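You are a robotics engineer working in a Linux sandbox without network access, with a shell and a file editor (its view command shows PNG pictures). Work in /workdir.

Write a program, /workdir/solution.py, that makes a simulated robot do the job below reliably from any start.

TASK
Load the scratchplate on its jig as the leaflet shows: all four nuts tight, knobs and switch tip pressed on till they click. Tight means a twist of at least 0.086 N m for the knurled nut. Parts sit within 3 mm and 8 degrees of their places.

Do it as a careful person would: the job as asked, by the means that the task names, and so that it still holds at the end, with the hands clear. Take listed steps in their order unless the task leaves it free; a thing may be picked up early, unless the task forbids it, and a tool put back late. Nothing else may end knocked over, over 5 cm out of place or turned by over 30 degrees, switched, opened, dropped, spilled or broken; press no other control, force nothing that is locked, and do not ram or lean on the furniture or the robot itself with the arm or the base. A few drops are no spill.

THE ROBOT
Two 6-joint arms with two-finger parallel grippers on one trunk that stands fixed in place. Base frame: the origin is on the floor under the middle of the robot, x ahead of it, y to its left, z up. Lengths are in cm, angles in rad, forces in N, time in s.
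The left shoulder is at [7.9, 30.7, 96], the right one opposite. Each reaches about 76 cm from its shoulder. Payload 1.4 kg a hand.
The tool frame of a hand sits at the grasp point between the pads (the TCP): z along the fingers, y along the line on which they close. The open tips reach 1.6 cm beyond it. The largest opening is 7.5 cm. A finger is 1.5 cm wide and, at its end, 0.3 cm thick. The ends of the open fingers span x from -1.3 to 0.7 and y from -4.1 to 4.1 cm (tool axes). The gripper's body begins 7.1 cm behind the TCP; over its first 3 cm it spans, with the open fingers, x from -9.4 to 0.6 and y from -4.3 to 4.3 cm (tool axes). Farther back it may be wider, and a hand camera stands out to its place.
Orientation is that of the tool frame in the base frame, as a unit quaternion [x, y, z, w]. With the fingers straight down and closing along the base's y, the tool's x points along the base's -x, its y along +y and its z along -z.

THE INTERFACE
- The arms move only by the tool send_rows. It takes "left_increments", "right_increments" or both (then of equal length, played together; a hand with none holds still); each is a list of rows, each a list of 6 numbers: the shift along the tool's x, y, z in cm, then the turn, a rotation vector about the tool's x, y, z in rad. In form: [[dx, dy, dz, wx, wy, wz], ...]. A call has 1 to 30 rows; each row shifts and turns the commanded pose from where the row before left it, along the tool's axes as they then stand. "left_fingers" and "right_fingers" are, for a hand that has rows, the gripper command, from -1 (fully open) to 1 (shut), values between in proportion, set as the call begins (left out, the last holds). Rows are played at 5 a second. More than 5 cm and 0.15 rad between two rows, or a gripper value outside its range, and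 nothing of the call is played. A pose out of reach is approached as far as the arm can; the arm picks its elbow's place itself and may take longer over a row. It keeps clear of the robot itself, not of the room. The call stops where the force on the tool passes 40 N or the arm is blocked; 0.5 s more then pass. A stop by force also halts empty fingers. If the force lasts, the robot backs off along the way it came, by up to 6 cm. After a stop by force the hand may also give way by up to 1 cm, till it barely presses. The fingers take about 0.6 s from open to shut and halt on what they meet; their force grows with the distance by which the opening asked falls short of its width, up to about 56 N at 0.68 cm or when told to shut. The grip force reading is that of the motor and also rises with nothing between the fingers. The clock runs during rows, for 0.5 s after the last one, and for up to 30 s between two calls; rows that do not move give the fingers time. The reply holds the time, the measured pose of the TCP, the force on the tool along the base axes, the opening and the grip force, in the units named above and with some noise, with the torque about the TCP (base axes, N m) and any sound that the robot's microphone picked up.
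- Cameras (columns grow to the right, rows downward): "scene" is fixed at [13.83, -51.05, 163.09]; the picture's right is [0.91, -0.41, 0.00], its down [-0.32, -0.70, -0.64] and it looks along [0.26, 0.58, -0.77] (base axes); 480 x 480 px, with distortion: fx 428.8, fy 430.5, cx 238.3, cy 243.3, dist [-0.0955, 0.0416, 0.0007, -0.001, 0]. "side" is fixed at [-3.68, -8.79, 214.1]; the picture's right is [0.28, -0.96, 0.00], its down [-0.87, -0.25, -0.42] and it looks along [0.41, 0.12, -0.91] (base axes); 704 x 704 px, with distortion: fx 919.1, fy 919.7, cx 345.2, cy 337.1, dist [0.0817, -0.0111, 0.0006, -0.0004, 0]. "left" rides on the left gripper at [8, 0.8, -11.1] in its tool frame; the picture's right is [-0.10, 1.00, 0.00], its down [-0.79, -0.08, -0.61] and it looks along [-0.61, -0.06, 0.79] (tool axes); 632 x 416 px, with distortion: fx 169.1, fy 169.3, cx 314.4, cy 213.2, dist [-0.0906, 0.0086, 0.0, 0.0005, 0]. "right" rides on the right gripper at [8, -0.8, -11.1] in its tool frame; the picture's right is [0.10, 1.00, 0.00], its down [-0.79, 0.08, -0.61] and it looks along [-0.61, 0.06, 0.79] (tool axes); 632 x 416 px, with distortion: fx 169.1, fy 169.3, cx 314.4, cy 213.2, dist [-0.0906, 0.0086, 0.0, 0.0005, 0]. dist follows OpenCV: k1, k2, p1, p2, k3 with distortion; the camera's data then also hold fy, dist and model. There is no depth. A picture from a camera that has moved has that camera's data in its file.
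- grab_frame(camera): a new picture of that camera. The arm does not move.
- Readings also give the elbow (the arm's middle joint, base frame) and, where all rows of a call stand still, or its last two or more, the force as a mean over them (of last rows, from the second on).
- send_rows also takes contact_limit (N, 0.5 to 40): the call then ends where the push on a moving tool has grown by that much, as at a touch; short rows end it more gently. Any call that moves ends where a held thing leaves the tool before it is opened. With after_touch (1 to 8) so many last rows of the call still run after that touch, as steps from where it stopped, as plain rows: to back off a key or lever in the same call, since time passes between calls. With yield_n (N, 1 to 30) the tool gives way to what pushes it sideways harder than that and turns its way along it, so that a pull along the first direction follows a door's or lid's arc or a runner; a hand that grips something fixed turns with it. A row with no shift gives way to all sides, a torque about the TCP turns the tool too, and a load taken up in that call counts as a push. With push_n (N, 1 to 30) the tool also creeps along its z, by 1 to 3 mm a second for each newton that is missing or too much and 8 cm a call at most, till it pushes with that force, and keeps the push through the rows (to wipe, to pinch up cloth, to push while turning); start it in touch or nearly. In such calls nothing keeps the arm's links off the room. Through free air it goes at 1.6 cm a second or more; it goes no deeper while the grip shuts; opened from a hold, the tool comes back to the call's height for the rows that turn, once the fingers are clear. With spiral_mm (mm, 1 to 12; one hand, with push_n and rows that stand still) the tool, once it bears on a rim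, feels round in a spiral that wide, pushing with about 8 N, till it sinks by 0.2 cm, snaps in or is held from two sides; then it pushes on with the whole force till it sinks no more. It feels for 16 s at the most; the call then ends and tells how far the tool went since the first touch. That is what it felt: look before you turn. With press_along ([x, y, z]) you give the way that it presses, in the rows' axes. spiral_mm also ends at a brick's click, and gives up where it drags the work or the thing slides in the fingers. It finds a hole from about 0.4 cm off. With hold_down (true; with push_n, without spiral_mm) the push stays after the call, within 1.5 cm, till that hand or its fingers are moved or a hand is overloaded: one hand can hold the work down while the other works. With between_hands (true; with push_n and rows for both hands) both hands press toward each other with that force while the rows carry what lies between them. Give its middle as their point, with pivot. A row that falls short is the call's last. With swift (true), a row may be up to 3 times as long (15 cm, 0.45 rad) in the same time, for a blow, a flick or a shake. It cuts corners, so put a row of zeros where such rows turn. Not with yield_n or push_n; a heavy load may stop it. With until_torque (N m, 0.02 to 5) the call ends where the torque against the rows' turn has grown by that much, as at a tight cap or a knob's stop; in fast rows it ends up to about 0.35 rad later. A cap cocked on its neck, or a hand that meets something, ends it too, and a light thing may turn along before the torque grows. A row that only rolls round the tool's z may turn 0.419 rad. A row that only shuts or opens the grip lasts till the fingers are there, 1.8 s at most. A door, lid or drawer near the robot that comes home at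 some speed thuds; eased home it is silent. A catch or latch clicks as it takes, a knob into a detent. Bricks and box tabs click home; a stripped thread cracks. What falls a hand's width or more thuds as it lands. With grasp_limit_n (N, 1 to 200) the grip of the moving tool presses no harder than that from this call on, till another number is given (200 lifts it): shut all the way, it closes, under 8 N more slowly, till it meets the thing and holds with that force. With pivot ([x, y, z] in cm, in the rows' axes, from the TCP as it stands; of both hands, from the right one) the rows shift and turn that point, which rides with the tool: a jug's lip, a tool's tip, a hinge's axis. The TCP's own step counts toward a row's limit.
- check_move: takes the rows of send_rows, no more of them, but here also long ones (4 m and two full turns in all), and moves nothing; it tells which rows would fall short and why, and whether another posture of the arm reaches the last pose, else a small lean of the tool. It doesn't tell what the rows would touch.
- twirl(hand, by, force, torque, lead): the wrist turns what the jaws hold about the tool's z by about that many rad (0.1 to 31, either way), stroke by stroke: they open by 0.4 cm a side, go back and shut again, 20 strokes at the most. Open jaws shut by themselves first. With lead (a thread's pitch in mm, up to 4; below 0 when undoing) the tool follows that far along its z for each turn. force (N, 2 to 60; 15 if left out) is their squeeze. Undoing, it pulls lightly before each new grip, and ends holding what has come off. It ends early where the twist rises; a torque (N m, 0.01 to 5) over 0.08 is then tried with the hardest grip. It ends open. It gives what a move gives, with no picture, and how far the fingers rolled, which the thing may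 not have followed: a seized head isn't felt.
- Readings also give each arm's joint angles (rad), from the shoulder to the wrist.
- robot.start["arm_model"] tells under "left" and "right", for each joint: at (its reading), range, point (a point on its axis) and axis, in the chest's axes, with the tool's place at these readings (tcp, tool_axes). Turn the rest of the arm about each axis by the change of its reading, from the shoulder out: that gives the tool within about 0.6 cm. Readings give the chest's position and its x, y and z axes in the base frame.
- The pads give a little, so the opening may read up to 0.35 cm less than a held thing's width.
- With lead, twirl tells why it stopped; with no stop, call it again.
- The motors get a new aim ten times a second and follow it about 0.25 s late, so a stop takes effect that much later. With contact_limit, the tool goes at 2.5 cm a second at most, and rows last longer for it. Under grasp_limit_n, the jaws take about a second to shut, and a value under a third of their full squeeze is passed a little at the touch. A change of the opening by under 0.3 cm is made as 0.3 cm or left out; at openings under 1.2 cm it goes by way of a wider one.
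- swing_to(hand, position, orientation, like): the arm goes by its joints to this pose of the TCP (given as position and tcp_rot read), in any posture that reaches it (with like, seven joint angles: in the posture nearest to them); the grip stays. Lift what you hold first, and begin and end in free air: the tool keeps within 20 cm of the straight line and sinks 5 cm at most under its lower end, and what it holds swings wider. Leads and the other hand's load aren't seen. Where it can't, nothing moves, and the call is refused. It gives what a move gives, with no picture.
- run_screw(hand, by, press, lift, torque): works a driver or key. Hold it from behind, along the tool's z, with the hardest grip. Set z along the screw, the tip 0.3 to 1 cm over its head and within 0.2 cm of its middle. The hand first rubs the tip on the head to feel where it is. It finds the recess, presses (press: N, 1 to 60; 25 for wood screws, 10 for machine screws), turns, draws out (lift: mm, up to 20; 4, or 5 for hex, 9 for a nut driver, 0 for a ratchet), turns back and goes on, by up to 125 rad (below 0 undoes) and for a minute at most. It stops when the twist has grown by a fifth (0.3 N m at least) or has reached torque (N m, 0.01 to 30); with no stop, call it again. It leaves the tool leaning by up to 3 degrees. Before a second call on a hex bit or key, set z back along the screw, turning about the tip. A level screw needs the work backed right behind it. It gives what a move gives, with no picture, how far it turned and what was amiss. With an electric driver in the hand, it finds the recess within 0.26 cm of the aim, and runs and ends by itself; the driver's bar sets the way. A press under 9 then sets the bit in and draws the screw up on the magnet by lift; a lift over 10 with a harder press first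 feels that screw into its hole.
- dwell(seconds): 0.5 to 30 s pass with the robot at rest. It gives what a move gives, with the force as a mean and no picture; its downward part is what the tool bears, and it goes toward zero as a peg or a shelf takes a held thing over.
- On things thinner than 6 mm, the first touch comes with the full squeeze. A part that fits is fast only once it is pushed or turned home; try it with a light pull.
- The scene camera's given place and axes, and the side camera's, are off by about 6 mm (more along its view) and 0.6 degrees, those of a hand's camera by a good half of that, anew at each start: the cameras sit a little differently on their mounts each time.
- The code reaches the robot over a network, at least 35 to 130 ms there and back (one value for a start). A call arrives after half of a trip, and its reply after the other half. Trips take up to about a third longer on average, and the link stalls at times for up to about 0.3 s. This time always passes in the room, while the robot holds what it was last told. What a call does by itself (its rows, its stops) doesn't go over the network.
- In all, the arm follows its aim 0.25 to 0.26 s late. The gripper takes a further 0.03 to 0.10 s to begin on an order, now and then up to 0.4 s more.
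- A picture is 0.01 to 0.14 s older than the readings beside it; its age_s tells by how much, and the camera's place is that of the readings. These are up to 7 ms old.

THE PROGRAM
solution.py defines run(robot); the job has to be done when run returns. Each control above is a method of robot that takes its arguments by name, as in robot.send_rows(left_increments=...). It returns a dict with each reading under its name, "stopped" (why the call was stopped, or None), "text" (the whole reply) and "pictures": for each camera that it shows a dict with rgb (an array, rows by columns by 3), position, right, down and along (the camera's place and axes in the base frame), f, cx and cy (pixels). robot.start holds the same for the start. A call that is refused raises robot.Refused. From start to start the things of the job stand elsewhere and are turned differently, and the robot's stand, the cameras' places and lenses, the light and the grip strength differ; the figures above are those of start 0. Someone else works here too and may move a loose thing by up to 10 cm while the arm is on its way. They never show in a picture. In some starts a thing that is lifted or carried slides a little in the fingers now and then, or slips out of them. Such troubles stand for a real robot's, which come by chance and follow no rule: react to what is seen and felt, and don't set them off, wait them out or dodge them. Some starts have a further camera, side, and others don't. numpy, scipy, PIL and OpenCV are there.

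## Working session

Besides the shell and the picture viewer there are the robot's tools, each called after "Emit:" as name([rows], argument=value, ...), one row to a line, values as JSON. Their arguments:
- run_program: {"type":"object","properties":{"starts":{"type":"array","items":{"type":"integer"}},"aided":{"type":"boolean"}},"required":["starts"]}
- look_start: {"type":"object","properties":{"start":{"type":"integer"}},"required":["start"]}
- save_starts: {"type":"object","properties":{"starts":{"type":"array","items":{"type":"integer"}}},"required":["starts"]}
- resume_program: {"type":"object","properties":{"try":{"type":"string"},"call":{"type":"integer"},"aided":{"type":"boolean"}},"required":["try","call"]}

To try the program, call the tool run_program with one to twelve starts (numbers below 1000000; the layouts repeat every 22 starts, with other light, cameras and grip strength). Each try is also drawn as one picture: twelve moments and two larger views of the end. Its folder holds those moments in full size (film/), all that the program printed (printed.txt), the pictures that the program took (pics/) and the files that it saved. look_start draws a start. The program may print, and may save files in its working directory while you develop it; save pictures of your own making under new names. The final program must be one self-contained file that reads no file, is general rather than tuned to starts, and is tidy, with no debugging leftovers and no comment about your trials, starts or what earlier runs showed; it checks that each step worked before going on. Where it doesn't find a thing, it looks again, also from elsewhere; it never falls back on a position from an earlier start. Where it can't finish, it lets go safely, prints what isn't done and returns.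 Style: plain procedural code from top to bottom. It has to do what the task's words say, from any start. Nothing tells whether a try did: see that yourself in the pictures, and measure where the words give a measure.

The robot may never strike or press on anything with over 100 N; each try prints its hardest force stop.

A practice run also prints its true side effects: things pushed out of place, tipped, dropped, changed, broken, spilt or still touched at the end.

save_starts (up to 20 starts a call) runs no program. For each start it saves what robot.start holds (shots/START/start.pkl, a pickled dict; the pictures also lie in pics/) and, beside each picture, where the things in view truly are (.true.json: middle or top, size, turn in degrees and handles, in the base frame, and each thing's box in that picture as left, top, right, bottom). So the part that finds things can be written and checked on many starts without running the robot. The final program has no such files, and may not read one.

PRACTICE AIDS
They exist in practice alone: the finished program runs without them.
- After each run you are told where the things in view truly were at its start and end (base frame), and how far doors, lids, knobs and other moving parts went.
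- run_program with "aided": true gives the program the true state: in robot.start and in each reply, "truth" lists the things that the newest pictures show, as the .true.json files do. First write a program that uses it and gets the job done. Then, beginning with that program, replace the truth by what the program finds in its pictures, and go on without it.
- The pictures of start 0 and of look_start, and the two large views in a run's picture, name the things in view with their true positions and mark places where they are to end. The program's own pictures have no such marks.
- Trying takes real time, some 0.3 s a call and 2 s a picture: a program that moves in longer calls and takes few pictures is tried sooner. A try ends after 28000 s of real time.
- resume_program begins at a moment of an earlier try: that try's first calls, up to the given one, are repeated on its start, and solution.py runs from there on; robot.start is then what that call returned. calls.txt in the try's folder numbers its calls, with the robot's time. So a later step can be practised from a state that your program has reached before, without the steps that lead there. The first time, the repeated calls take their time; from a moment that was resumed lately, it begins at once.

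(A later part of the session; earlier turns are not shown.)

```bash
cd /workdir; ls; ls src dev; wc -l src/*; cat build.sh; cat src/a_core.py
```

```text
__pycache__
build.sh
dev
pics
runs
shots
solution.py
src
start0
v
dev:
ba.py
ba0.pkl
ba1.pkl
base.py
body.py
close.pkl
col.py
d1.py
det.py
det2.py
dims.py
dims2.py
e1.py
e2.py
e3.py
e4.py
e5.py
e6.py
e7.py
e8.py
e9.py
ed.py
empty.py
fing.pkl
fing.py
hooks.py
inst.pkl
inst.py
jigfit.py
k2.py
k3.py
k4.py
k5.py
kin0.py
kinfit.py
known0.pkl
known1.pkl
lg.sh
lib0.py
m1.py
m18.py
mock.py
mock_extra.py
obs.pkl
obs2.pkl
off.py
p1.py
p2.py
reloc.py
s1.py
s2.py
s3.py
s4.py
shape_try.py
src_ctx3
src_ctx4
src_ctx5
src_ctx6
src_ctx7
t1.py
t10.py
t11.py
t12.py
t13.py
t14.py
t15.py
t16.py
t17.py
t18.py
t19.py
t2.py
t20.py
t3.py
t4.py
t5.py
t6.py
t7.py
t8.py
t9.py
tail35.py
tip35.py
tipm.sh
u1.py
u2.py
u3.py

src:
a_core.py
b_see.py
c_parts.py
d_plan.py
e_hands.py
f_job.py
g_fasten.py
h_run.py
   373 src/a_core.py
   331 src/b_see.py
   497 src/c_parts.py
   414 src/d_plan.py
   362 src/e_hands.py
   220 src/f_job.py
   167 src/g_fasten.py
    38 src/h_run.py
  2402 total
#!/bin/bash
cd /workdir; cat src/[a-y]_*.py dev/hooks.py "$@" > solution.py; python3 -m py_compile solution.py
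"""Load a scratchplate on its jig with two soft arms and their hand cameras.

Lengths are in cm. Poses are 4 x 4 matrices. The bench frame has its origin on
the bench top under the middle of the jig, x toward the pickup slots, y to the
left, z up. Each arm calibrates itself against the jig from its own pictures.
"""
import cv2
import numpy as np
from scipy.spatial import ConvexHull
from scipy.spatial.transform import Rotation

rad = np.radians
SIDE = {"left": 1, "right": -1}
BENCH_HEIGHT = 74.0
JIG_TOP = 2.6
FULL_OPENING = 7.5
TIP_CORNER = np.array([0.6, 0.0, 1.6])
FOREARM = np.hypot(24.5, 6.0)
FOREARM_ANGLE = np.arctan2(6.0, 24.5)

state = {}


class Trouble(Exception):
    """A step did not work out."""


class Dropped(Trouble):
    """The held part has left the fingers."""


class Blocked(Trouble):
    """The arm could not go where it was to go."""


def note(*words):
    print(*words)


# ---------------------------------------------------------------- geometry

def turn(axis, angle):
    """Pose that turns about one axis; angle may be an array."""
    angle = np.asarray(angle, float)
    pose = np.zeros(angle.shape + (4, 4))
    i, j = (axis + 1) % 3, (axis + 2) % 3
    pose[..., 3, 3] = pose[..., axis, axis] = 1
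    pose[..., i, i] = pose[..., j, j] = np.cos(angle)
    pose[..., j, i] = np.sin(angle)
    pose[..., i, j] = -np.sin(angle)
    return pose


def shift(x, y=None, z=0.0):
    """Pose that shifts by three numbers, by a vector or by an array of vectors."""
    way = np.asarray(x, float) if y is None else np.stack(np.broadcast_arrays(x, y, z), -1)
    pose = np.zeros(way.shape[:-1] + (4, 4)) + np.eye(4)
    pose[..., :3, 3] = way
    return pose


def flat(x, y, yaw, z=0.0):
    return shift(x, y, z) @ turn(2, yaw)


def to_pose(six):
    pose = shift(six[:3])
    pose[:3, :3] = cv2.Rodrigues(np.array(six[3:6], float))[0]
    return pose


def to_six(pose):
    return np.concatenate([pose[..., :3, 3], Rotation.from_matrix(pose[..., :3, :3]).as_rotvec()], -1)


def inv(pose):
    return np.linalg.inv(pose)


def apply(pose, points):
    """Points moved by a pose, or one point moved by an array of poses."""
    if pose.ndim > 2:
        return pose[..., :3, :3] @ np.asarray(points, float) + pose[..., :3, 3]
    return np.asarray(points, float) @ pose[:3, :3].T + pose[:3, 3]


def wrap(angle, period=2 * np.pi):
    return (angle + period / 2) % period - period / 2


def yaw_of(pose):
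    return np.arctan2(pose[..., 1, 0], pose[..., 0, 0])


def norm(vector):
    return float(np.linalg.norm(vector))


def jacobian(function, x, step=1e-5):
    value = function(x)
    return value, np.stack([(function(x + step * e) - value) / step for e in np.eye(len(x))], -1)


DOWN = turn(1, np.pi).round()


def hand_pose(corner, heading, lean, bank=0.0):
    """Tool pose with the fingers' lower corner at a point, leaning out along a heading."""
    return shift(corner) @ turn(2, heading) @ turn(1, -lean) @ turn(0, bank) @ DOWN @ shift(-TIP_CORNER)


def hand_angles(pose):
    heading, pitch, bank = Rotation.from_matrix((pose @ DOWN)[:3, :3]).as_euler("ZYX")
    return np.array([heading, -pitch, bank])


def corner_of(pose):
    return apply(pose, TIP_CORNER)


# -------------------------------------------------------------- kinematics

LINKS = [(shift(0, 0, 0), 2, 0.0), (shift(2, 0, 0), 1, 0.0), (shift(0, 0, 26.4), 1, -np.pi / 2),
         (shift(24.5, 0, 6), 1, -np.pi / 2), (shift(0, 0, -7.4), 0, 0.0), (shift(0, 0, 0), 2, 0.0)]
WRIST = np.array([-4.4, 0, -16.63])
FLANGE = shift(WRIST) @ DOWN
CAMERA_MOUNT = {"left": to_pose([8.054, 0.787, -11.067, -0.4963, -0.5480, 1.6015]),
                "right": to_pose([8.035, -0.799, -11.053, -0.5338, -0.4840, 1.4154])}

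# Arm errors: base (6), joint offsets (6), sag of the pitch joints (3), tool (6).
ERROR_SPREAD = np.array([1.5, 1.5, 1.0, 0.006, 0.006, 0.02, 0.015, 0.015, 0.015, 0.035, 0.035, 0.035,
                         0.01, 0.01, 0.01, 0.1, 0.1, 0.1, 0.005, 0.005, 0.005])


def forward(hand, joints):
    pose = shift(6, 30 * SIDE[hand], 96)
    for i, (link, axis, zero) in enumerate(LINKS):
        pose = pose @ link @ turn(axis, joints[..., i] + zero)
    return pose @ FLANGE


def inverse(hand, pose):
    """Joint angles for read poses, and by how much the arm is too short for them."""
    x, y, z = np.moveaxis(apply(pose, WRIST) - [6, 30 * SIDE[hand], 96], -1, 0)
    azimuth = np.arctan2(y, x)
    local = turn(2, -azimuth) @ pose
    swing = np.arcsin(np.clip(local[..., 1, 2], -1, 1))
    pitch = np.arctan2(local[..., 0, 2], -local[..., 2, 2])
    roll = yaw_of(turn(0, -swing) @ turn(1, pitch) @ local @ DOWN)
    out, up = np.hypot(x, y) - 2 - 7.4 * np.sin(pitch), z + 7.4 * np.cos(pitch)
    span = np.hypot(out, up)
    bend = np.arccos(np.clip((span ** 2 - 26.4 ** 2 - FOREARM ** 2) / (2 * 26.4 * FOREARM), -1, 1))
    shoulder = np.pi / 2 - np.arctan2(up, out) - np.arctan2(FOREARM * np.sin(bend), 26.4 + FOREARM * np.cos(bend))
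    elbow = bend + FOREARM_ANGLE
    return np.stack([azimuth, shoulder, elbow, np.pi - shoulder - elbow - pitch, swing, roll], -1), span - 26.4 - FOREARM


def correction(hand, joints, errors):
    """What lies between the read tool pose and the true one, in the tool frame."""
    pitches = np.cumsum(joints[..., 1:4], -1)
    hand_load = np.sin(pitches[..., 2])
    forearm_load = np.sin(pitches[..., 1] - FOREARM_ANGLE) + 0.35 * hand_load
    bent = joints + errors[6:12]
    bent[..., 1:4] += errors[12:15] * np.stack(
        [np.sin(pitches[..., 0]) + 0.6 * forearm_load, forearm_load, hand_load], -1)
    return inv(forward(hand, joints)) @ forward(hand, bent) @ to_pose(errors[15:21])


def true_pose(hand, read):
    """Bench pose of the tool for a read pose."""
    arm = state[hand]
    base = inv(state["bench"] @ to_pose(arm["errors"][:6]))
    return base @ read @ correction(hand, inverse(hand, read)[0], arm["errors"]) @ arm["drift"]


def read_pose(hand, pose):
    """The pose that the arm has to read for the tool to be at a bench pose."""
    arm = state[hand]
    wanted = read = state["bench"] @ to_pose(arm["errors"][:6]) @ pose @ inv(arm["drift"])
    for _ in range(3):
        read = wanted @ inv(correction(hand, inverse(hand, read)[0], arm["errors"]))
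    return read


def slack(hand, read):
    """Room left to the nearest limit of the arm, in rad; below zero is out of reach."""
    joints, short = inverse(hand, read)
    _, shoulder, elbow, pitch, swing, roll = np.moveaxis(joints, -1, 0)
    return np.min([elbow - 0.52 - 0.05 * np.maximum(short, 0), 2.85 - elbow, shoulder + 0.7, 1.50 - abs(pitch),
                   1.45 - abs(swing), 2.03 - abs(roll)], 0)


def reach(hand, pose):
    return slack(hand, read_pose(hand, pose))


def calibrate(hand):
    """Fit the arm's errors to all camera poses that were measured against the jig."""
    arm = state[hand]
    sights = arm["sights"][:12] + arm["sights"][12:][-60:]
    reads, cameras, weights = (np.array(column) for column in zip(*sights))
    joints = np.array([inverse(hand, read)[0] for read in reads])
    seen = inv(cameras)

    def misses(errors):
        tool = inv(state["bench"] @ to_pose(errors[:6])) @ reads @ correction(hand, joints, errors)
        return np.einsum("nij,nj->ni", weights, to_six(seen @ tool @ arm["mount"]))

    for _ in range(3):
        miss, slope = jacobian(misses, arm["errors"])
        trust = 1 / np.sqrt(1 + (miss ** 2).sum(1) / 20) if len(sights) > 3 else np.ones(len(sights))
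        rows = (slope * trust[:, None, None]).reshape(-1, len(ERROR_SPREAD))
        arm["errors"] = arm["errors"] - np.linalg.solve(
            rows.T @ rows + np.diag(ERROR_SPREAD ** -2),
            rows.T @ (miss * trust[:, None]).ravel() + arm["errors"] / ERROR_SPREAD ** 2)


# ------------------------------------------------------------------ motion

SHAKE = np.array([0.004, 0.004, -0.007, 0.008, 0.009, 0.009])
LEAD_LIMIT = np.array([2.0, 2.0, 2.0, 0.08, 0.08, 0.08])
STIFFNESS = np.array([32000, 32000, 32000, 4000, 4000, 4000])  # of the joints, in N cm per rad


def reading(hand, name):
    return state["reply"][hand + "_" + name]


def measured(hand):
    pose = shift(reading(hand, "position"))
    pose[:3, :3] = Rotation.from_quat(reading(hand, "tcp_rot")).as_matrix()
    return pose


def where(hand):
    """Bench pose of the tool, by the readings."""
    return true_pose(hand, measured(hand))


def play(hand, reads, opening=None, **options):
    """Send the tool through a list of read poses; False if it was stopped."""
    arm = state[hand]
    if opening is not None:
        options[hand + "_fingers"] = float(np.clip(1 - 2 * opening / FULL_OPENING, -1, 1))
    for first in range(0, len(reads), 30):
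        rows = []
        for read in reads[first:first + 30]:
            rows.append(to_six(inv(arm["command"]) @ read).tolist())
            arm["command"] = read
        state["reply"] = state["robot"].send_rows(**{hand + "_increments": rows}, **options)
        state["heard"] += [line for line in state["reply"]["text"].split("\n") if "heard" in line]
        if state["reply"]["stopped"] or "out of reach" in state["reply"]["text"]:
            arm.update(command=measured(hand), aim=where(hand), doubt=9.0)
            if arm["held"] and "left the tool" in state["reply"]["text"]:
                raise Dropped(hand)
            return False
    return True


def between(start, end, step):
    """Tool poses from one to another, the fingertips going straight."""
    a, b = corner_of(start), corner_of(end)
    angles, change = hand_angles(start), wrap(hand_angles(end) - hand_angles(start))
    count = int(np.ceil(max(norm(b - a) / step, norm(change) / 0.12, 1)))
    shares = np.arange(1, count + 1)[:, None] / count
    return list(hand_pose(a + (b - a) * shares, *(angles + change * shares).T))


def fine_steps(hand, start, reads):
    """The same path with no row longer than the robot allows, and slower where the arm is nearly stretched."""
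    path = []
    for read in reads:
        six, elbows = to_six(inv(start) @ read), inverse(hand, np.array([start, read]))[0][:, 2]
        bending = abs(elbows[1] - elbows[0]) / np.interp(elbows.min(), (0.6, 1.3), (0.03, 0.15))
        count = int(np.ceil(max(norm(six[:3]) / 4.5, norm(six[3:]) / 0.145, bending, 1)))
        path += [start @ to_pose(six * k / count) for k in range(1, count)] + [read]
        start = read
    return path


def shaken(hand, read, count=6, size=0.8):
    """A dying shake of all joints, which frees them from their friction."""
    joints = inverse(hand, read)[0]
    rest = inv(forward(hand, joints)) @ read
    return [forward(hand, joints + SHAKE * share * (-1) ** k) @ rest
            for k, share in enumerate(np.linspace(size, 0.15, count))] + [read]


def commands(hand, poses):
    """What the arm has to be told for the tool to come to rest at bench poses."""
    arm = state[hand]
    reads = read_pose(hand, np.array(poses))
    if slack(hand, reads).min() < min(-0.12, slack(hand, arm["command"]) - 0.05):
        raise Blocked("a pose is out of reach")
    return shift(arm["lead"][:3]) @ reads @ to_pose([0, 0, 0, *arm["lead"][3:]])


def move(hand, *poses, step=3.0, wait=0, shake=0, rest=0, **options):
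    """Move through bench poses. step is the way per row; wait, shake and rest are rows before and after."""
    arm = state[hand]
    path, last = [], arm["aim"]
    for pose in poses:
        path += between(last, pose, step)
        last = pose
    reads = fine_steps(hand, arm["command"], commands(hand, path))
    way = norm(corner_of(last) - corner_of(arm["aim"])) + 10 * norm(wrap(hand_angles(last) - hand_angles(arm["aim"])))
    if shake:
        reads += shaken(hand, reads[-1], shake)
    arm.update(aim=last, hurried=not shake and rest < 3 and way > 1, doubt=arm["doubt"] + 0.03 + (way / 8) ** 2)
    return play(hand, [arm["command"]] * wait + reads + reads[-1:] * rest, **options)


def give(hand, read):
    """How the joints give way to one newton from below at the fingertips, and by how much these then rise."""
    levers = jacobian(lambda joints: corner_of(forward(hand, joints))[2], inverse(hand, read)[0])[1]
    return levers / STIFFNESS, levers @ (levers / STIFFNESS)


def glide(hand, poses, depths=0.0, shake=0.8):
    """Go through bench poses, one a row, with the joints kept loose.

    With a depth the tool is sent that far beyond the pose, in the way that makes the soft arm press straight down."""
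    arm = state[hand]
    reads = commands(hand, poses)
    joints, (bending, rise) = inverse(hand, reads)[0], give(hand, reads[-1])
    reads = reads @ inv(forward(hand, joints)) @ forward(hand, joints - np.outer(depths, bending) / rise)
    loose = [shaken(hand, read, 1, shake * (-1) ** k)[0] for k, read in enumerate(reads)]
    arm["aim"], arm["hurried"] = poses[-1], False
    return play(hand, fine_steps(hand, arm["command"], loose + shaken(hand, reads[-1], 3, 0.7 * shake)))


def lag(hand):
    """By how much the tool falls short of its aim: a shift in base axes and a turn in its own."""
    wanted, got = read_pose(hand, state[hand]["aim"]), measured(hand)
    return np.concatenate([wanted[:3, 3] - got[:3, 3], to_six(inv(got) @ wanted)[3:]])


def learn(hand, most=1.0):
    """Add the lag of a tool in free air to the lead of its commands. Each move ends with some scatter, so average."""
    arm = state[hand]
    gain = min(most, arm["doubt"] / (arm["doubt"] + 1))
    arm["lead"] = np.clip(arm["lead"] + gain * lag(hand), -LEAD_LIMIT, LEAD_LIMIT)
    arm["doubt"] = gain


def settle(hand, *poses, within=0.1, tries=3, **options):
    """Move through poses in free air, and try the last one again till the readings agree with it."""
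    for _ in range(tries):
        if not move(hand, *poses, shake=4, **options):
            return False
        miss = lag(hand)
        learn(hand)
        if norm(miss[:3] * [1, 1, 0.6]) < within and norm(miss[3:]) < within / 6:
            break
        poses, options = poses[-1:], {}
    return True


def fingers(hand, opening, force=200.0, rows=3):
    """Set the opening; at zero the fingers shut with the given force. Returns the opening read."""
    play(hand, [state[hand]["command"]] * rows, opening, grasp_limit_n=float(force))
    return reading(hand, "gripper_width")


def begin(robot):
    state.clear()
    state.update(robot=robot, reply=robot.start, heard=[], bench=shift(0, 0, BENCH_HEIGHT), parts=[], wall=np.inf,
                 ground=0.0)
    for hand in SIDE:
        state[hand] = dict(errors=np.zeros(len(ERROR_SPREAD)), drift=np.eye(4), command=measured(hand), lead=np.zeros(6),
                           doubt=9.0, mount=CAMERA_MOUNT[hand], sights=[], finger_edges=[], hurried=False, held=None,
                           parked=False, practised=False, barred=[])
        state[hand]["aim"] = where(hand)
```

```bash
cd /workdir; cat src/b_see.py
```

```text
# ---------------------------------------------------------------- pictures

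EDGE_BLEED = 0.2


def project(view, points):
    """Pixels of points given in the camera's frame."""
    k1, k2, p1, p2 = view["dist"][:4]
    depth = np.maximum(points[..., 2], 1e-3)
    x, y = points[..., 0] / depth, points[..., 1] / depth
    r2 = np.minimum(x * x + y * y, 12)
    gain = 1 + k1 * r2 + k2 * r2 * r2
    return np.stack([(x * gain + 2 * p1 * x * y + p2 * (r2 + 2 * x * x)) * view["f"] + view["cx"],
                     (y * gain + p1 * (r2 + 2 * y * y) + 2 * p2 * x * y) * view["fy"] + view["cy"]], -1)


def pixels(view, points):
    """Pixels of bench points."""
    return project(view, apply(inv(view["pose"]), points))


def in_frame(view, spots, border=4):
    height, width = view["rgb"].shape[:2]
    return ((spots[..., 0] > border) & (spots[..., 0] < width - 1 - border)
            & (spots[..., 1] > border) & (spots[..., 1] < height - 1 - border))


def sample(image, spots, method=cv2.INTER_CUBIC):
    grid = np.clip(spots, -1e4, 1e4).astype(np.float32).reshape(len(spots), -1, 2)
    values = cv2.remap(image, grid, None, method, borderMode=cv2.BORDER_REPLICATE)
    return values.reshape(spots.shape[:-1] + image.shape[2:])


def make_view(picture):
    view = {key: picture[key] for key in ("rgb", "f", "cx", "cy")}
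    view["fy"] = picture.get("fy", picture["f"])
    view["dist"] = np.array(picture.get("dist", np.zeros(5)), float)
    view["soft"] = cv2.GaussianBlur(picture["rgb"].astype(np.float32), (0, 0), 0.7)
    u, _, v = np.linalg.svd(np.array([picture["right"], picture["down"], picture["along"]]).T)
    view["given"] = shift(picture["position"])
    view["given"][:3, :3] = u @ v
    view["pose"] = inv(state["bench"]) @ view["given"]
    view["hidden"] = np.zeros(picture["rgb"].shape[:2], np.uint8)
    return view


def find_edges(image, spots, normals, span):
    """The steepest fall of brightness along each normal: its place and its steepness."""
    steps = np.arange(-span - 1, span + 1.01, 0.5)
    profile = sample(image, spots[:, None] + steps[None, :, None] * normals[:, None])
    fall, steps = profile[:, :-2] - profile[:, 2:], steps[1:-1]
    best = np.clip(np.argmax(fall * np.exp(-0.3 * (steps / span) ** 2), 1), 1, len(steps) - 2)
    before, peak, after = (fall[np.arange(len(best)), best + k] for k in (-1, 0, 1))
    offset = steps[best] + 0.5 * np.clip(0.5 * (before - after) / np.minimum(before - 2 * peak + after, -1e-6), -1, 1)
    return spots + offset[:, None] * normals, np.where(abs(offset) < span, peak, 0)


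def edge_normals(view, pose, points, along, outward):
    """Pixels of edge points and the picture's normals there, pointing the outward way."""
    spots = project(view, apply(pose, points))
    tangent = project(view, apply(pose, points + 0.01 * along)) - spots
    normals = tangent[:, ::-1] * [1, -1] / (np.linalg.norm(tangent, axis=1, keepdims=True) + 1e-12)
    side = ((project(view, apply(pose, points + 0.01 * outward)) - spots) * normals).sum(1)
    return spots, normals * np.sign(side)[:, None]


# ------------------------------------------------------------- own fingers

FINGER_EDGES = [((-0.49, 0.0, 1.57), (-1.88, 0.0, -0.03), 8, (0, -1, 0)),
                ((-1.88, 0.0, -0.03), (-5.13, 0.24, -3.59), 6, (0, -1, 0)),
                ((0.64, 0.28, 1.6), (0.64, 0.76, -1.16), 8, (0, 1, 0)),
                ((0.64, 0.76, -1.16), (0.66, 2.28, -4.84), 16, (0, 1, 0)),
                ((0.6, 0.0, 1.58), (-0.49, 0.0, 1.57), 2, (0, -1, 0)),
                ((0.6, 0.1, 1.59), (0.63, 0.18, 1.59), 1, (0, 0, 1))]
FINGER_BLOCKS = [[(0.62, 0, 1.6), (0.62, 0.28, 1.6), (-0.5, 0, 1.6), (0.64, 0.76, -1.16), (0.64, 0, -1.16),
                  (-2.9, 0.07, -1.16)],
                 [(0.64, 0.76, -1.16), (0.64, 0, -1.16), (-2.9, 0.07, -1.16), (0.66, 2.3, -4.84),
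                  (0.66, 2.6, -6.7), (-7.5, 0.3, -6.0), (-7.5, 2.6, -7.0)]]
BODY_BLOCKS = [[(x, y, z) for x, z in ((0.7, -6.6), (-9.4, -7), (0.9, -10.4)) for y in (-4.9, 4.9)],
               [(x, y, z) for x in (-7.5, -1.0) for y in (-3.0, 3.0) for z in (-10, -15)]]


def on_finger(points, side, opening):
    return np.asarray(points, float) * [1, side, 1] + [0, side * opening / 2, 0]


def fit_mount(hand, view, opening):
    """Refine where the camera sits on the hand from the outline of the empty fingers."""
    arm = state[hand]
    points, along, outward = [], [], []
    for side in (1, -1):
        for start, end, count, way in FINGER_EDGES:
            start, end = on_finger([start, end], side, opening)
            for share in (np.arange(count) + 0.8) / (count + 0.6):
                points.append(start + share * (end - start))
                along.append(end - start)
                outward.append(np.multiply(way, [1, side, 1]))
    points, along, outward = np.array(points), np.array(along), np.array(outward)
    grey = view["soft"].mean(2)
    spread = np.array([0.25, 0.25, 0.35, 0.004, 0.004, 0.004])
    offset = to_six(inv(CAMERA_MOUNT[hand]) @ arm["mount"])
    for span in (3, 2) if len(arm["finger_edges"]) > 2 else (10, 7, 5, 3, 2):
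        spots, normals = edge_normals(view, inv(arm["mount"]), points, along, outward)
        found, steep = find_edges(-grey, spots, normals, span)
        good = (steep > 5) & (sample(grey, found - 1.6 * normals) < 80)
        edges = arm["finger_edges"] + [(points[good], found[good], normals[good])]
        known, seen, ways = (np.vstack(column) for column in zip(*edges))

        def misses(six):
            spots = project(view, apply(inv(CAMERA_MOUNT[hand] @ to_pose(six)), known))
            return ((spots - seen) * ways).sum(1) - EDGE_BLEED

        for _ in range(3):
            miss, slope = jacobian(misses, offset)
            weight = 4 / (1 + (miss / max(0.3, span / 5)) ** 2) / np.sqrt(len(edges))
            offset = offset - np.linalg.solve(slope.T @ (weight[:, None] * slope) + np.diag(spread ** -2),
                                              slope.T @ (weight * miss) + offset / spread ** 2)
        arm["mount"] = CAMERA_MOUNT[hand] @ to_pose(offset)
    arm["finger_edges"] = edges


def hand_mask(hand, view, opening):
    """Pixels that the hand itself covers."""
    mask = np.zeros(view["rgb"].shape[:2], np.uint8)
    blocks = [on_finger(block, side, opening) for block in FINGER_BLOCKS for side in (1, -1)] + BODY_BLOCKS
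    for block in blocks:
        spots = project(view, apply(inv(state[hand]["mount"]), block))
        cv2.fillConvexPoly(mask, cv2.convexHull(np.round(spots * 16).astype(np.int32)), 1, shift=4)
    return cv2.dilate(mask, np.ones((3, 3), np.uint8))


# ----------------------------------------------------------------- the jig

SLOTS = [(2.5, 7.6), (2.5, 2.0), (2.5, -3.6)]
STUDS = [(-4.8, 4.8), (-4.8, 0.0), (-4.8, -4.8), (-3.6, -9.5)]


def oblong(length, width, radius=0.0, middle=(0, 0), count=5):
    """Outline of a rectangle with round corners, anticlockwise."""
    outline = []
    for k, (sx, sy) in enumerate(((1, 1), (-1, 1), (-1, -1), (1, -1))):
        for angle in (k + np.linspace(0, 1, count if radius else 1)) * np.pi / 2:
            point = (sx * (length / 2 - radius) + radius * np.cos(angle), sy * (width / 2 - radius) + radius * np.sin(angle))
            if not outline or min(norm(np.subtract(point, outline[i])) for i in (0, -1)) > 1e-6:
                outline.append(point)
    return np.array(outline) + middle


def disc(diameter, middle=(0, 0), count=24):
    angles = np.arange(count) * 2 * np.pi / count
    return np.c_[np.cos(angles), np.sin(angles)] * diameter / 2 + middle


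def pot_pocket(middle):
    angles = np.linspace(-1.78, 1.78, 15)
    return np.vstack([np.c_[np.cos(angles), np.sin(angles)] * 1.235, [(-1.945, 0.845), (-1.945, -0.845)]]) + middle


JIG_OUTLINE = oblong(18.0, 26.6, 0.86)
POCKETS = ([oblong(8.44, 2.49, 1.245, slot, 7) for slot in SLOTS]
           + [oblong(1.7, 1.9, 0, STUDS[0]), pot_pocket(STUDS[1]), pot_pocket(STUDS[2]), oblong(2.48, 1.99, 0, STUDS[3])])


def edge_points(outline, height, spacing, sign=1):
    """Points, tangents and outward normals along an anticlockwise outline."""
    rows = []
    for start, end in zip(outline, np.roll(outline, -1, 0)):
        length = norm(end - start)
        dx, dy = (end - start) / length
        count = max(1, int(round(length / spacing)))
        for share in (np.arange(count) + 0.75) / (count + 0.5):
            rows.append([[*(start + share * (end - start)), height], [dx, dy, 0], [sign * dy, -sign * dx, 0]])
    return np.array(rows)


JIG_EDGES = np.vstack([edge_points(JIG_OUTLINE, JIG_TOP, 0.55)]
                      + [edge_points(pocket, JIG_TOP, 0.45, -1) for pocket in POCKETS])


def track_jig(view, pose, spans, spread, edges=JIG_EDGES):
    """Camera pose from the jig's edges: the pose, its information matrix, the edges that agree and that show."""
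    points, along, outward = edges.transpose(1, 0, 2)
    red, warmth = view["soft"][..., 0].copy(), view["soft"][..., 0] - view["soft"][..., 2]
    hidden = cv2.dilate(view["hidden"], np.ones((5, 5), np.uint8))
    offset = np.zeros(6)
    for span in spans:
        into = inv(pose @ to_pose(offset))
        spots, normals = edge_normals(view, into, points, along, outward)
        found, steep = find_edges(red, spots, normals, span)
        inside = sample(red, found - 2 * normals)
        usable = (apply(into, points)[:, 2] > 1) & in_frame(view, spots) & (sample(hidden, spots, cv2.INTER_NEAREST) == 0)
        good = usable & (steep > 6) & (sample(warmth, found - 2 * normals) > 0.27 * inside)
        if good.sum() < 25:
            return pose, np.zeros((6, 6)), 0, int(usable.sum())

        def misses(six):
            spots = project(view, apply(inv(pose @ to_pose(six)), points[good]))
            return ((spots - found[good]) * normals[good]).sum(1) + EDGE_BLEED

        for _ in range(3):
            miss, slope = jacobian(misses, offset)
            weight = 4 / (1 + (miss / max(0.3, span / 6)) ** 2)
            information = slope.T @ (weight[:, None] * slope)
            offset = offset - np.linalg.solve(information + np.diag(spread ** -2),
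                                              slope.T @ (weight * miss) + offset / spread ** 2)
    return pose @ to_pose(offset), information, int((abs(miss) < 0.7).sum()), int(usable.sum())


def catch_jig(view, pose, edges=JIG_EDGES):
    """Like track_jig, but from a camera pose that may be several degrees off."""
    points, _, outward = edges.transpose(1, 0, 2)
    soft = cv2.GaussianBlur(view["soft"], (0, 0), 1.4)
    woodiness = np.clip(soft[..., 0] - soft[..., 2], 0, None) * soft[..., 0]
    sides = np.stack([apply(inv(pose), points + k * outward) for k in (-0.5, 0.5)])
    scores = []
    for a in np.linspace(-0.16, 0.16, 19):
        for b in np.linspace(-0.16, 0.16, 19):
            for c in (-0.08, 0.0, 0.08):
                values = sample(woodiness, project(view, apply(to_pose([0, 0, 0, a, b, c]), sides)), cv2.INTER_LINEAR)
                scores.append(((values[0] - values[1]).sum(), (a, b, c)))
    spread = np.array([3, 3, 3, 0.2, 0.2, 0.2])
    fits = [track_jig(view, pose @ inv(to_pose([0, 0, 0, *angles])), (12, 8, 6, 4, 3, 2, 2), spread, edges)
            for _, angles in sorted(scores, reverse=True)[:4]]
    return max(fits, key=lambda fit: fit[2])


def look(hand, steady=True):
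    """A picture of a hand's camera, with its bench pose and that of the tool. steady: the hand touches nothing."""
    arm = state[hand]
    if arm["hurried"]:
        state["reply"], arm["hurried"] = state["robot"].dwell(seconds=0.5), False
    view = make_view(state["robot"].grab_frame(camera=hand)["pictures"][hand])
    view["hand"], view["opening"] = hand, reading(hand, "gripper_width")
    if arm["held"] is None and view["opening"] > 4.5 and len(arm["finger_edges"]) < 10:
        fit_mount(hand, view, view["opening"])
    view["mount"], view["hidden"] = arm["mount"], hand_mask(hand, view, view["opening"])
    view["read"] = view["given"] @ inv(CAMERA_MOUNT[hand])
    view["read"][:3, 3] = reading(hand, "position")
    arm["drift"] = np.eye(4)
    view["pose"] = true_pose(hand, view["read"]) @ arm["mount"]
    locate(view, steady)
    return view


def locate(view, steady):
    """Correct a view's pose by the jig, where that shows, and teach the arm from it."""
    hand, arm = view["hand"], state[view["hand"]]
    carry(hand, view["pose"] @ inv(arm["mount"]))
    shown = np.ones(len(JIG_EDGES), bool)
    for planes in solids(state["parts"]):
        shown &= ~behind(JIG_EDGES[:, 0], view["pose"][:3, 3], planes, -0.15)
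    if len(arm["sights"]) < 3:
        pose, information, agreeing, usable = catch_jig(view, view["pose"], JIG_EDGES[shown])
    else:
        spread = np.array([0.1, 0.1, 0.08, 0.004, 0.004, 0.004]) * max(1, 20 / len(arm["sights"]))
        pose, information, agreeing, usable = track_jig(view, view["pose"], (5, 3, 2, 2), spread, JIG_EDGES[shown])
    view["fixed"], view["agree"] = agreeing > max(40 if arm["sights"] else 90, 0.65 * usable), (agreeing, usable)
    if view["fixed"]:
        view["pose"] = pose
        if steady:
            cover = inv(information + np.eye(6)) + np.diag(np.array([0.05, 0.05, 0.05, 0.0015, 0.0015, 0.0015]) ** 2)
            arm["sights"].append((view["read"], pose, np.linalg.cholesky(inv(cover)).T))
            calibrate(hand)
        arm["drift"] = inv(true_pose(hand, view["read"])) @ pose @ inv(arm["mount"])
    view["tool"] = view["pose"] @ inv(arm["mount"])
    carry(hand, view["tool"])


def from_above(view, height, xs, ys):
    """The picture laid out on a level plane, rows along x, and where it is valid."""
    grid = np.stack([*np.meshgrid(xs, ys, indexing="ij"), np.full((len(xs), len(ys)), height)], -1)
    points = apply(inv(view["pose"]), grid)
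    spots = project(view, points)
    valid = (points[..., 2] > 1) & in_frame(view, spots, 1) & (sample(view["hidden"], spots, cv2.INTER_NEAREST) == 0)
    return sample(view["soft"], spots, cv2.INTER_LINEAR), valid


def jig_guesses(view):
    """Scored places (x, y, yaw) where the view shows something like the jig."""
    cell = 0.5
    xs, ys = np.arange(5, 105, cell), np.arange(-70, 90, cell)
    image, valid = from_above(view, JIG_TOP, xs, ys)
    wood = ((image[..., 0] > 1.45 * image[..., 2]) & (image[..., 0] > 1.03 * image[..., 1])
            & (image[..., 1] > 0.68 * image[..., 0]) & (image[..., 0] > 100))
    evidence = np.where(valid, np.where(wood, 1.0, -1.0), 0).astype(np.float32)
    guesses = []
    for yaw in np.arange(-np.pi, np.pi, rad(6)):
        stencil = np.zeros((81, 81), np.float32)
        for outlines, value in (([oblong(22, 30.6, 2)], -1.2), ([JIG_OUTLINE], 1), (POCKETS, -3)):
            for outline in outlines:
                spots = outline @ turn(2, yaw)[:2, :2].T / cell + 40
                cv2.fillConvexPoly(stencil, np.round(spots[:, ::-1] * 16).astype(np.int32), value, shift=4)
        scores = cv2.filter2D(evidence, -1, stencil - 0.15 * (stencil > 0), borderType=cv2.BORDER_CONSTANT)
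        i, j = np.unravel_index(np.argmax(scores), scores.shape)
        guesses.append((float(scores[i, j]), xs[i], ys[j], yaw))
    return sorted(guesses, reverse=True)[:2]


def set_bench(pose):
    aims = {hand: read_pose(hand, state[hand]["aim"]) for hand in SIDE}
    state["bench"] = pose
    for hand in SIDE:
        state[hand]["aim"] = true_pose(hand, aims[hand])


def find_jig():
    """Set the bench frame: guess from all cameras, confirm with the left hand's."""
    robot, level = state["robot"], shift(0, 0, BENCH_HEIGHT)
    fixed = [name for name in robot.start["pictures"] if name not in SIDE]
    for corner, heading in (((40, 26, 19), 0.0), ((34, 20, 20), -0.35), ((32, 28, 20), 0.45), ((46, 18, 20), -0.2)):
        set_bench(level)
        move("left", hand_pose(corner, heading, 0.35), rest=3)
        views = [make_view(robot.grab_frame(camera=name)["pictures"][name]) for name in fixed]
        view = make_view(robot.grab_frame(camera="left")["pictures"]["left"])
        fit_mount("left", view, reading("left", "gripper_width"))
        view["hidden"] = hand_mask("left", view, reading("left", "gripper_width"))
        for _, x, y, yaw in sorted(sum((jig_guesses(one) for one in views + [view]), []), reverse=True):
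            bench = level @ flat(x, y, yaw)
            pose, _, agreeing, usable = catch_jig(view, inv(bench) @ view["given"])
            if agreeing > max(150, 0.55 * usable):
                for one in views:
                    seen, _, count, _ = track_jig(one, inv(bench) @ one["given"], (4, 3, 2, 2),
                                                  np.array([1, 1, 1, 0.03, 0.03, 0.05]))
                    if count > 200:
                        found = one["given"] @ inv(seen)
                        bench = level @ flat(found[0, 3], found[1, 3], yaw_of(found))
                set_bench(bench)
                return
    raise Trouble("the jig was not found")
```

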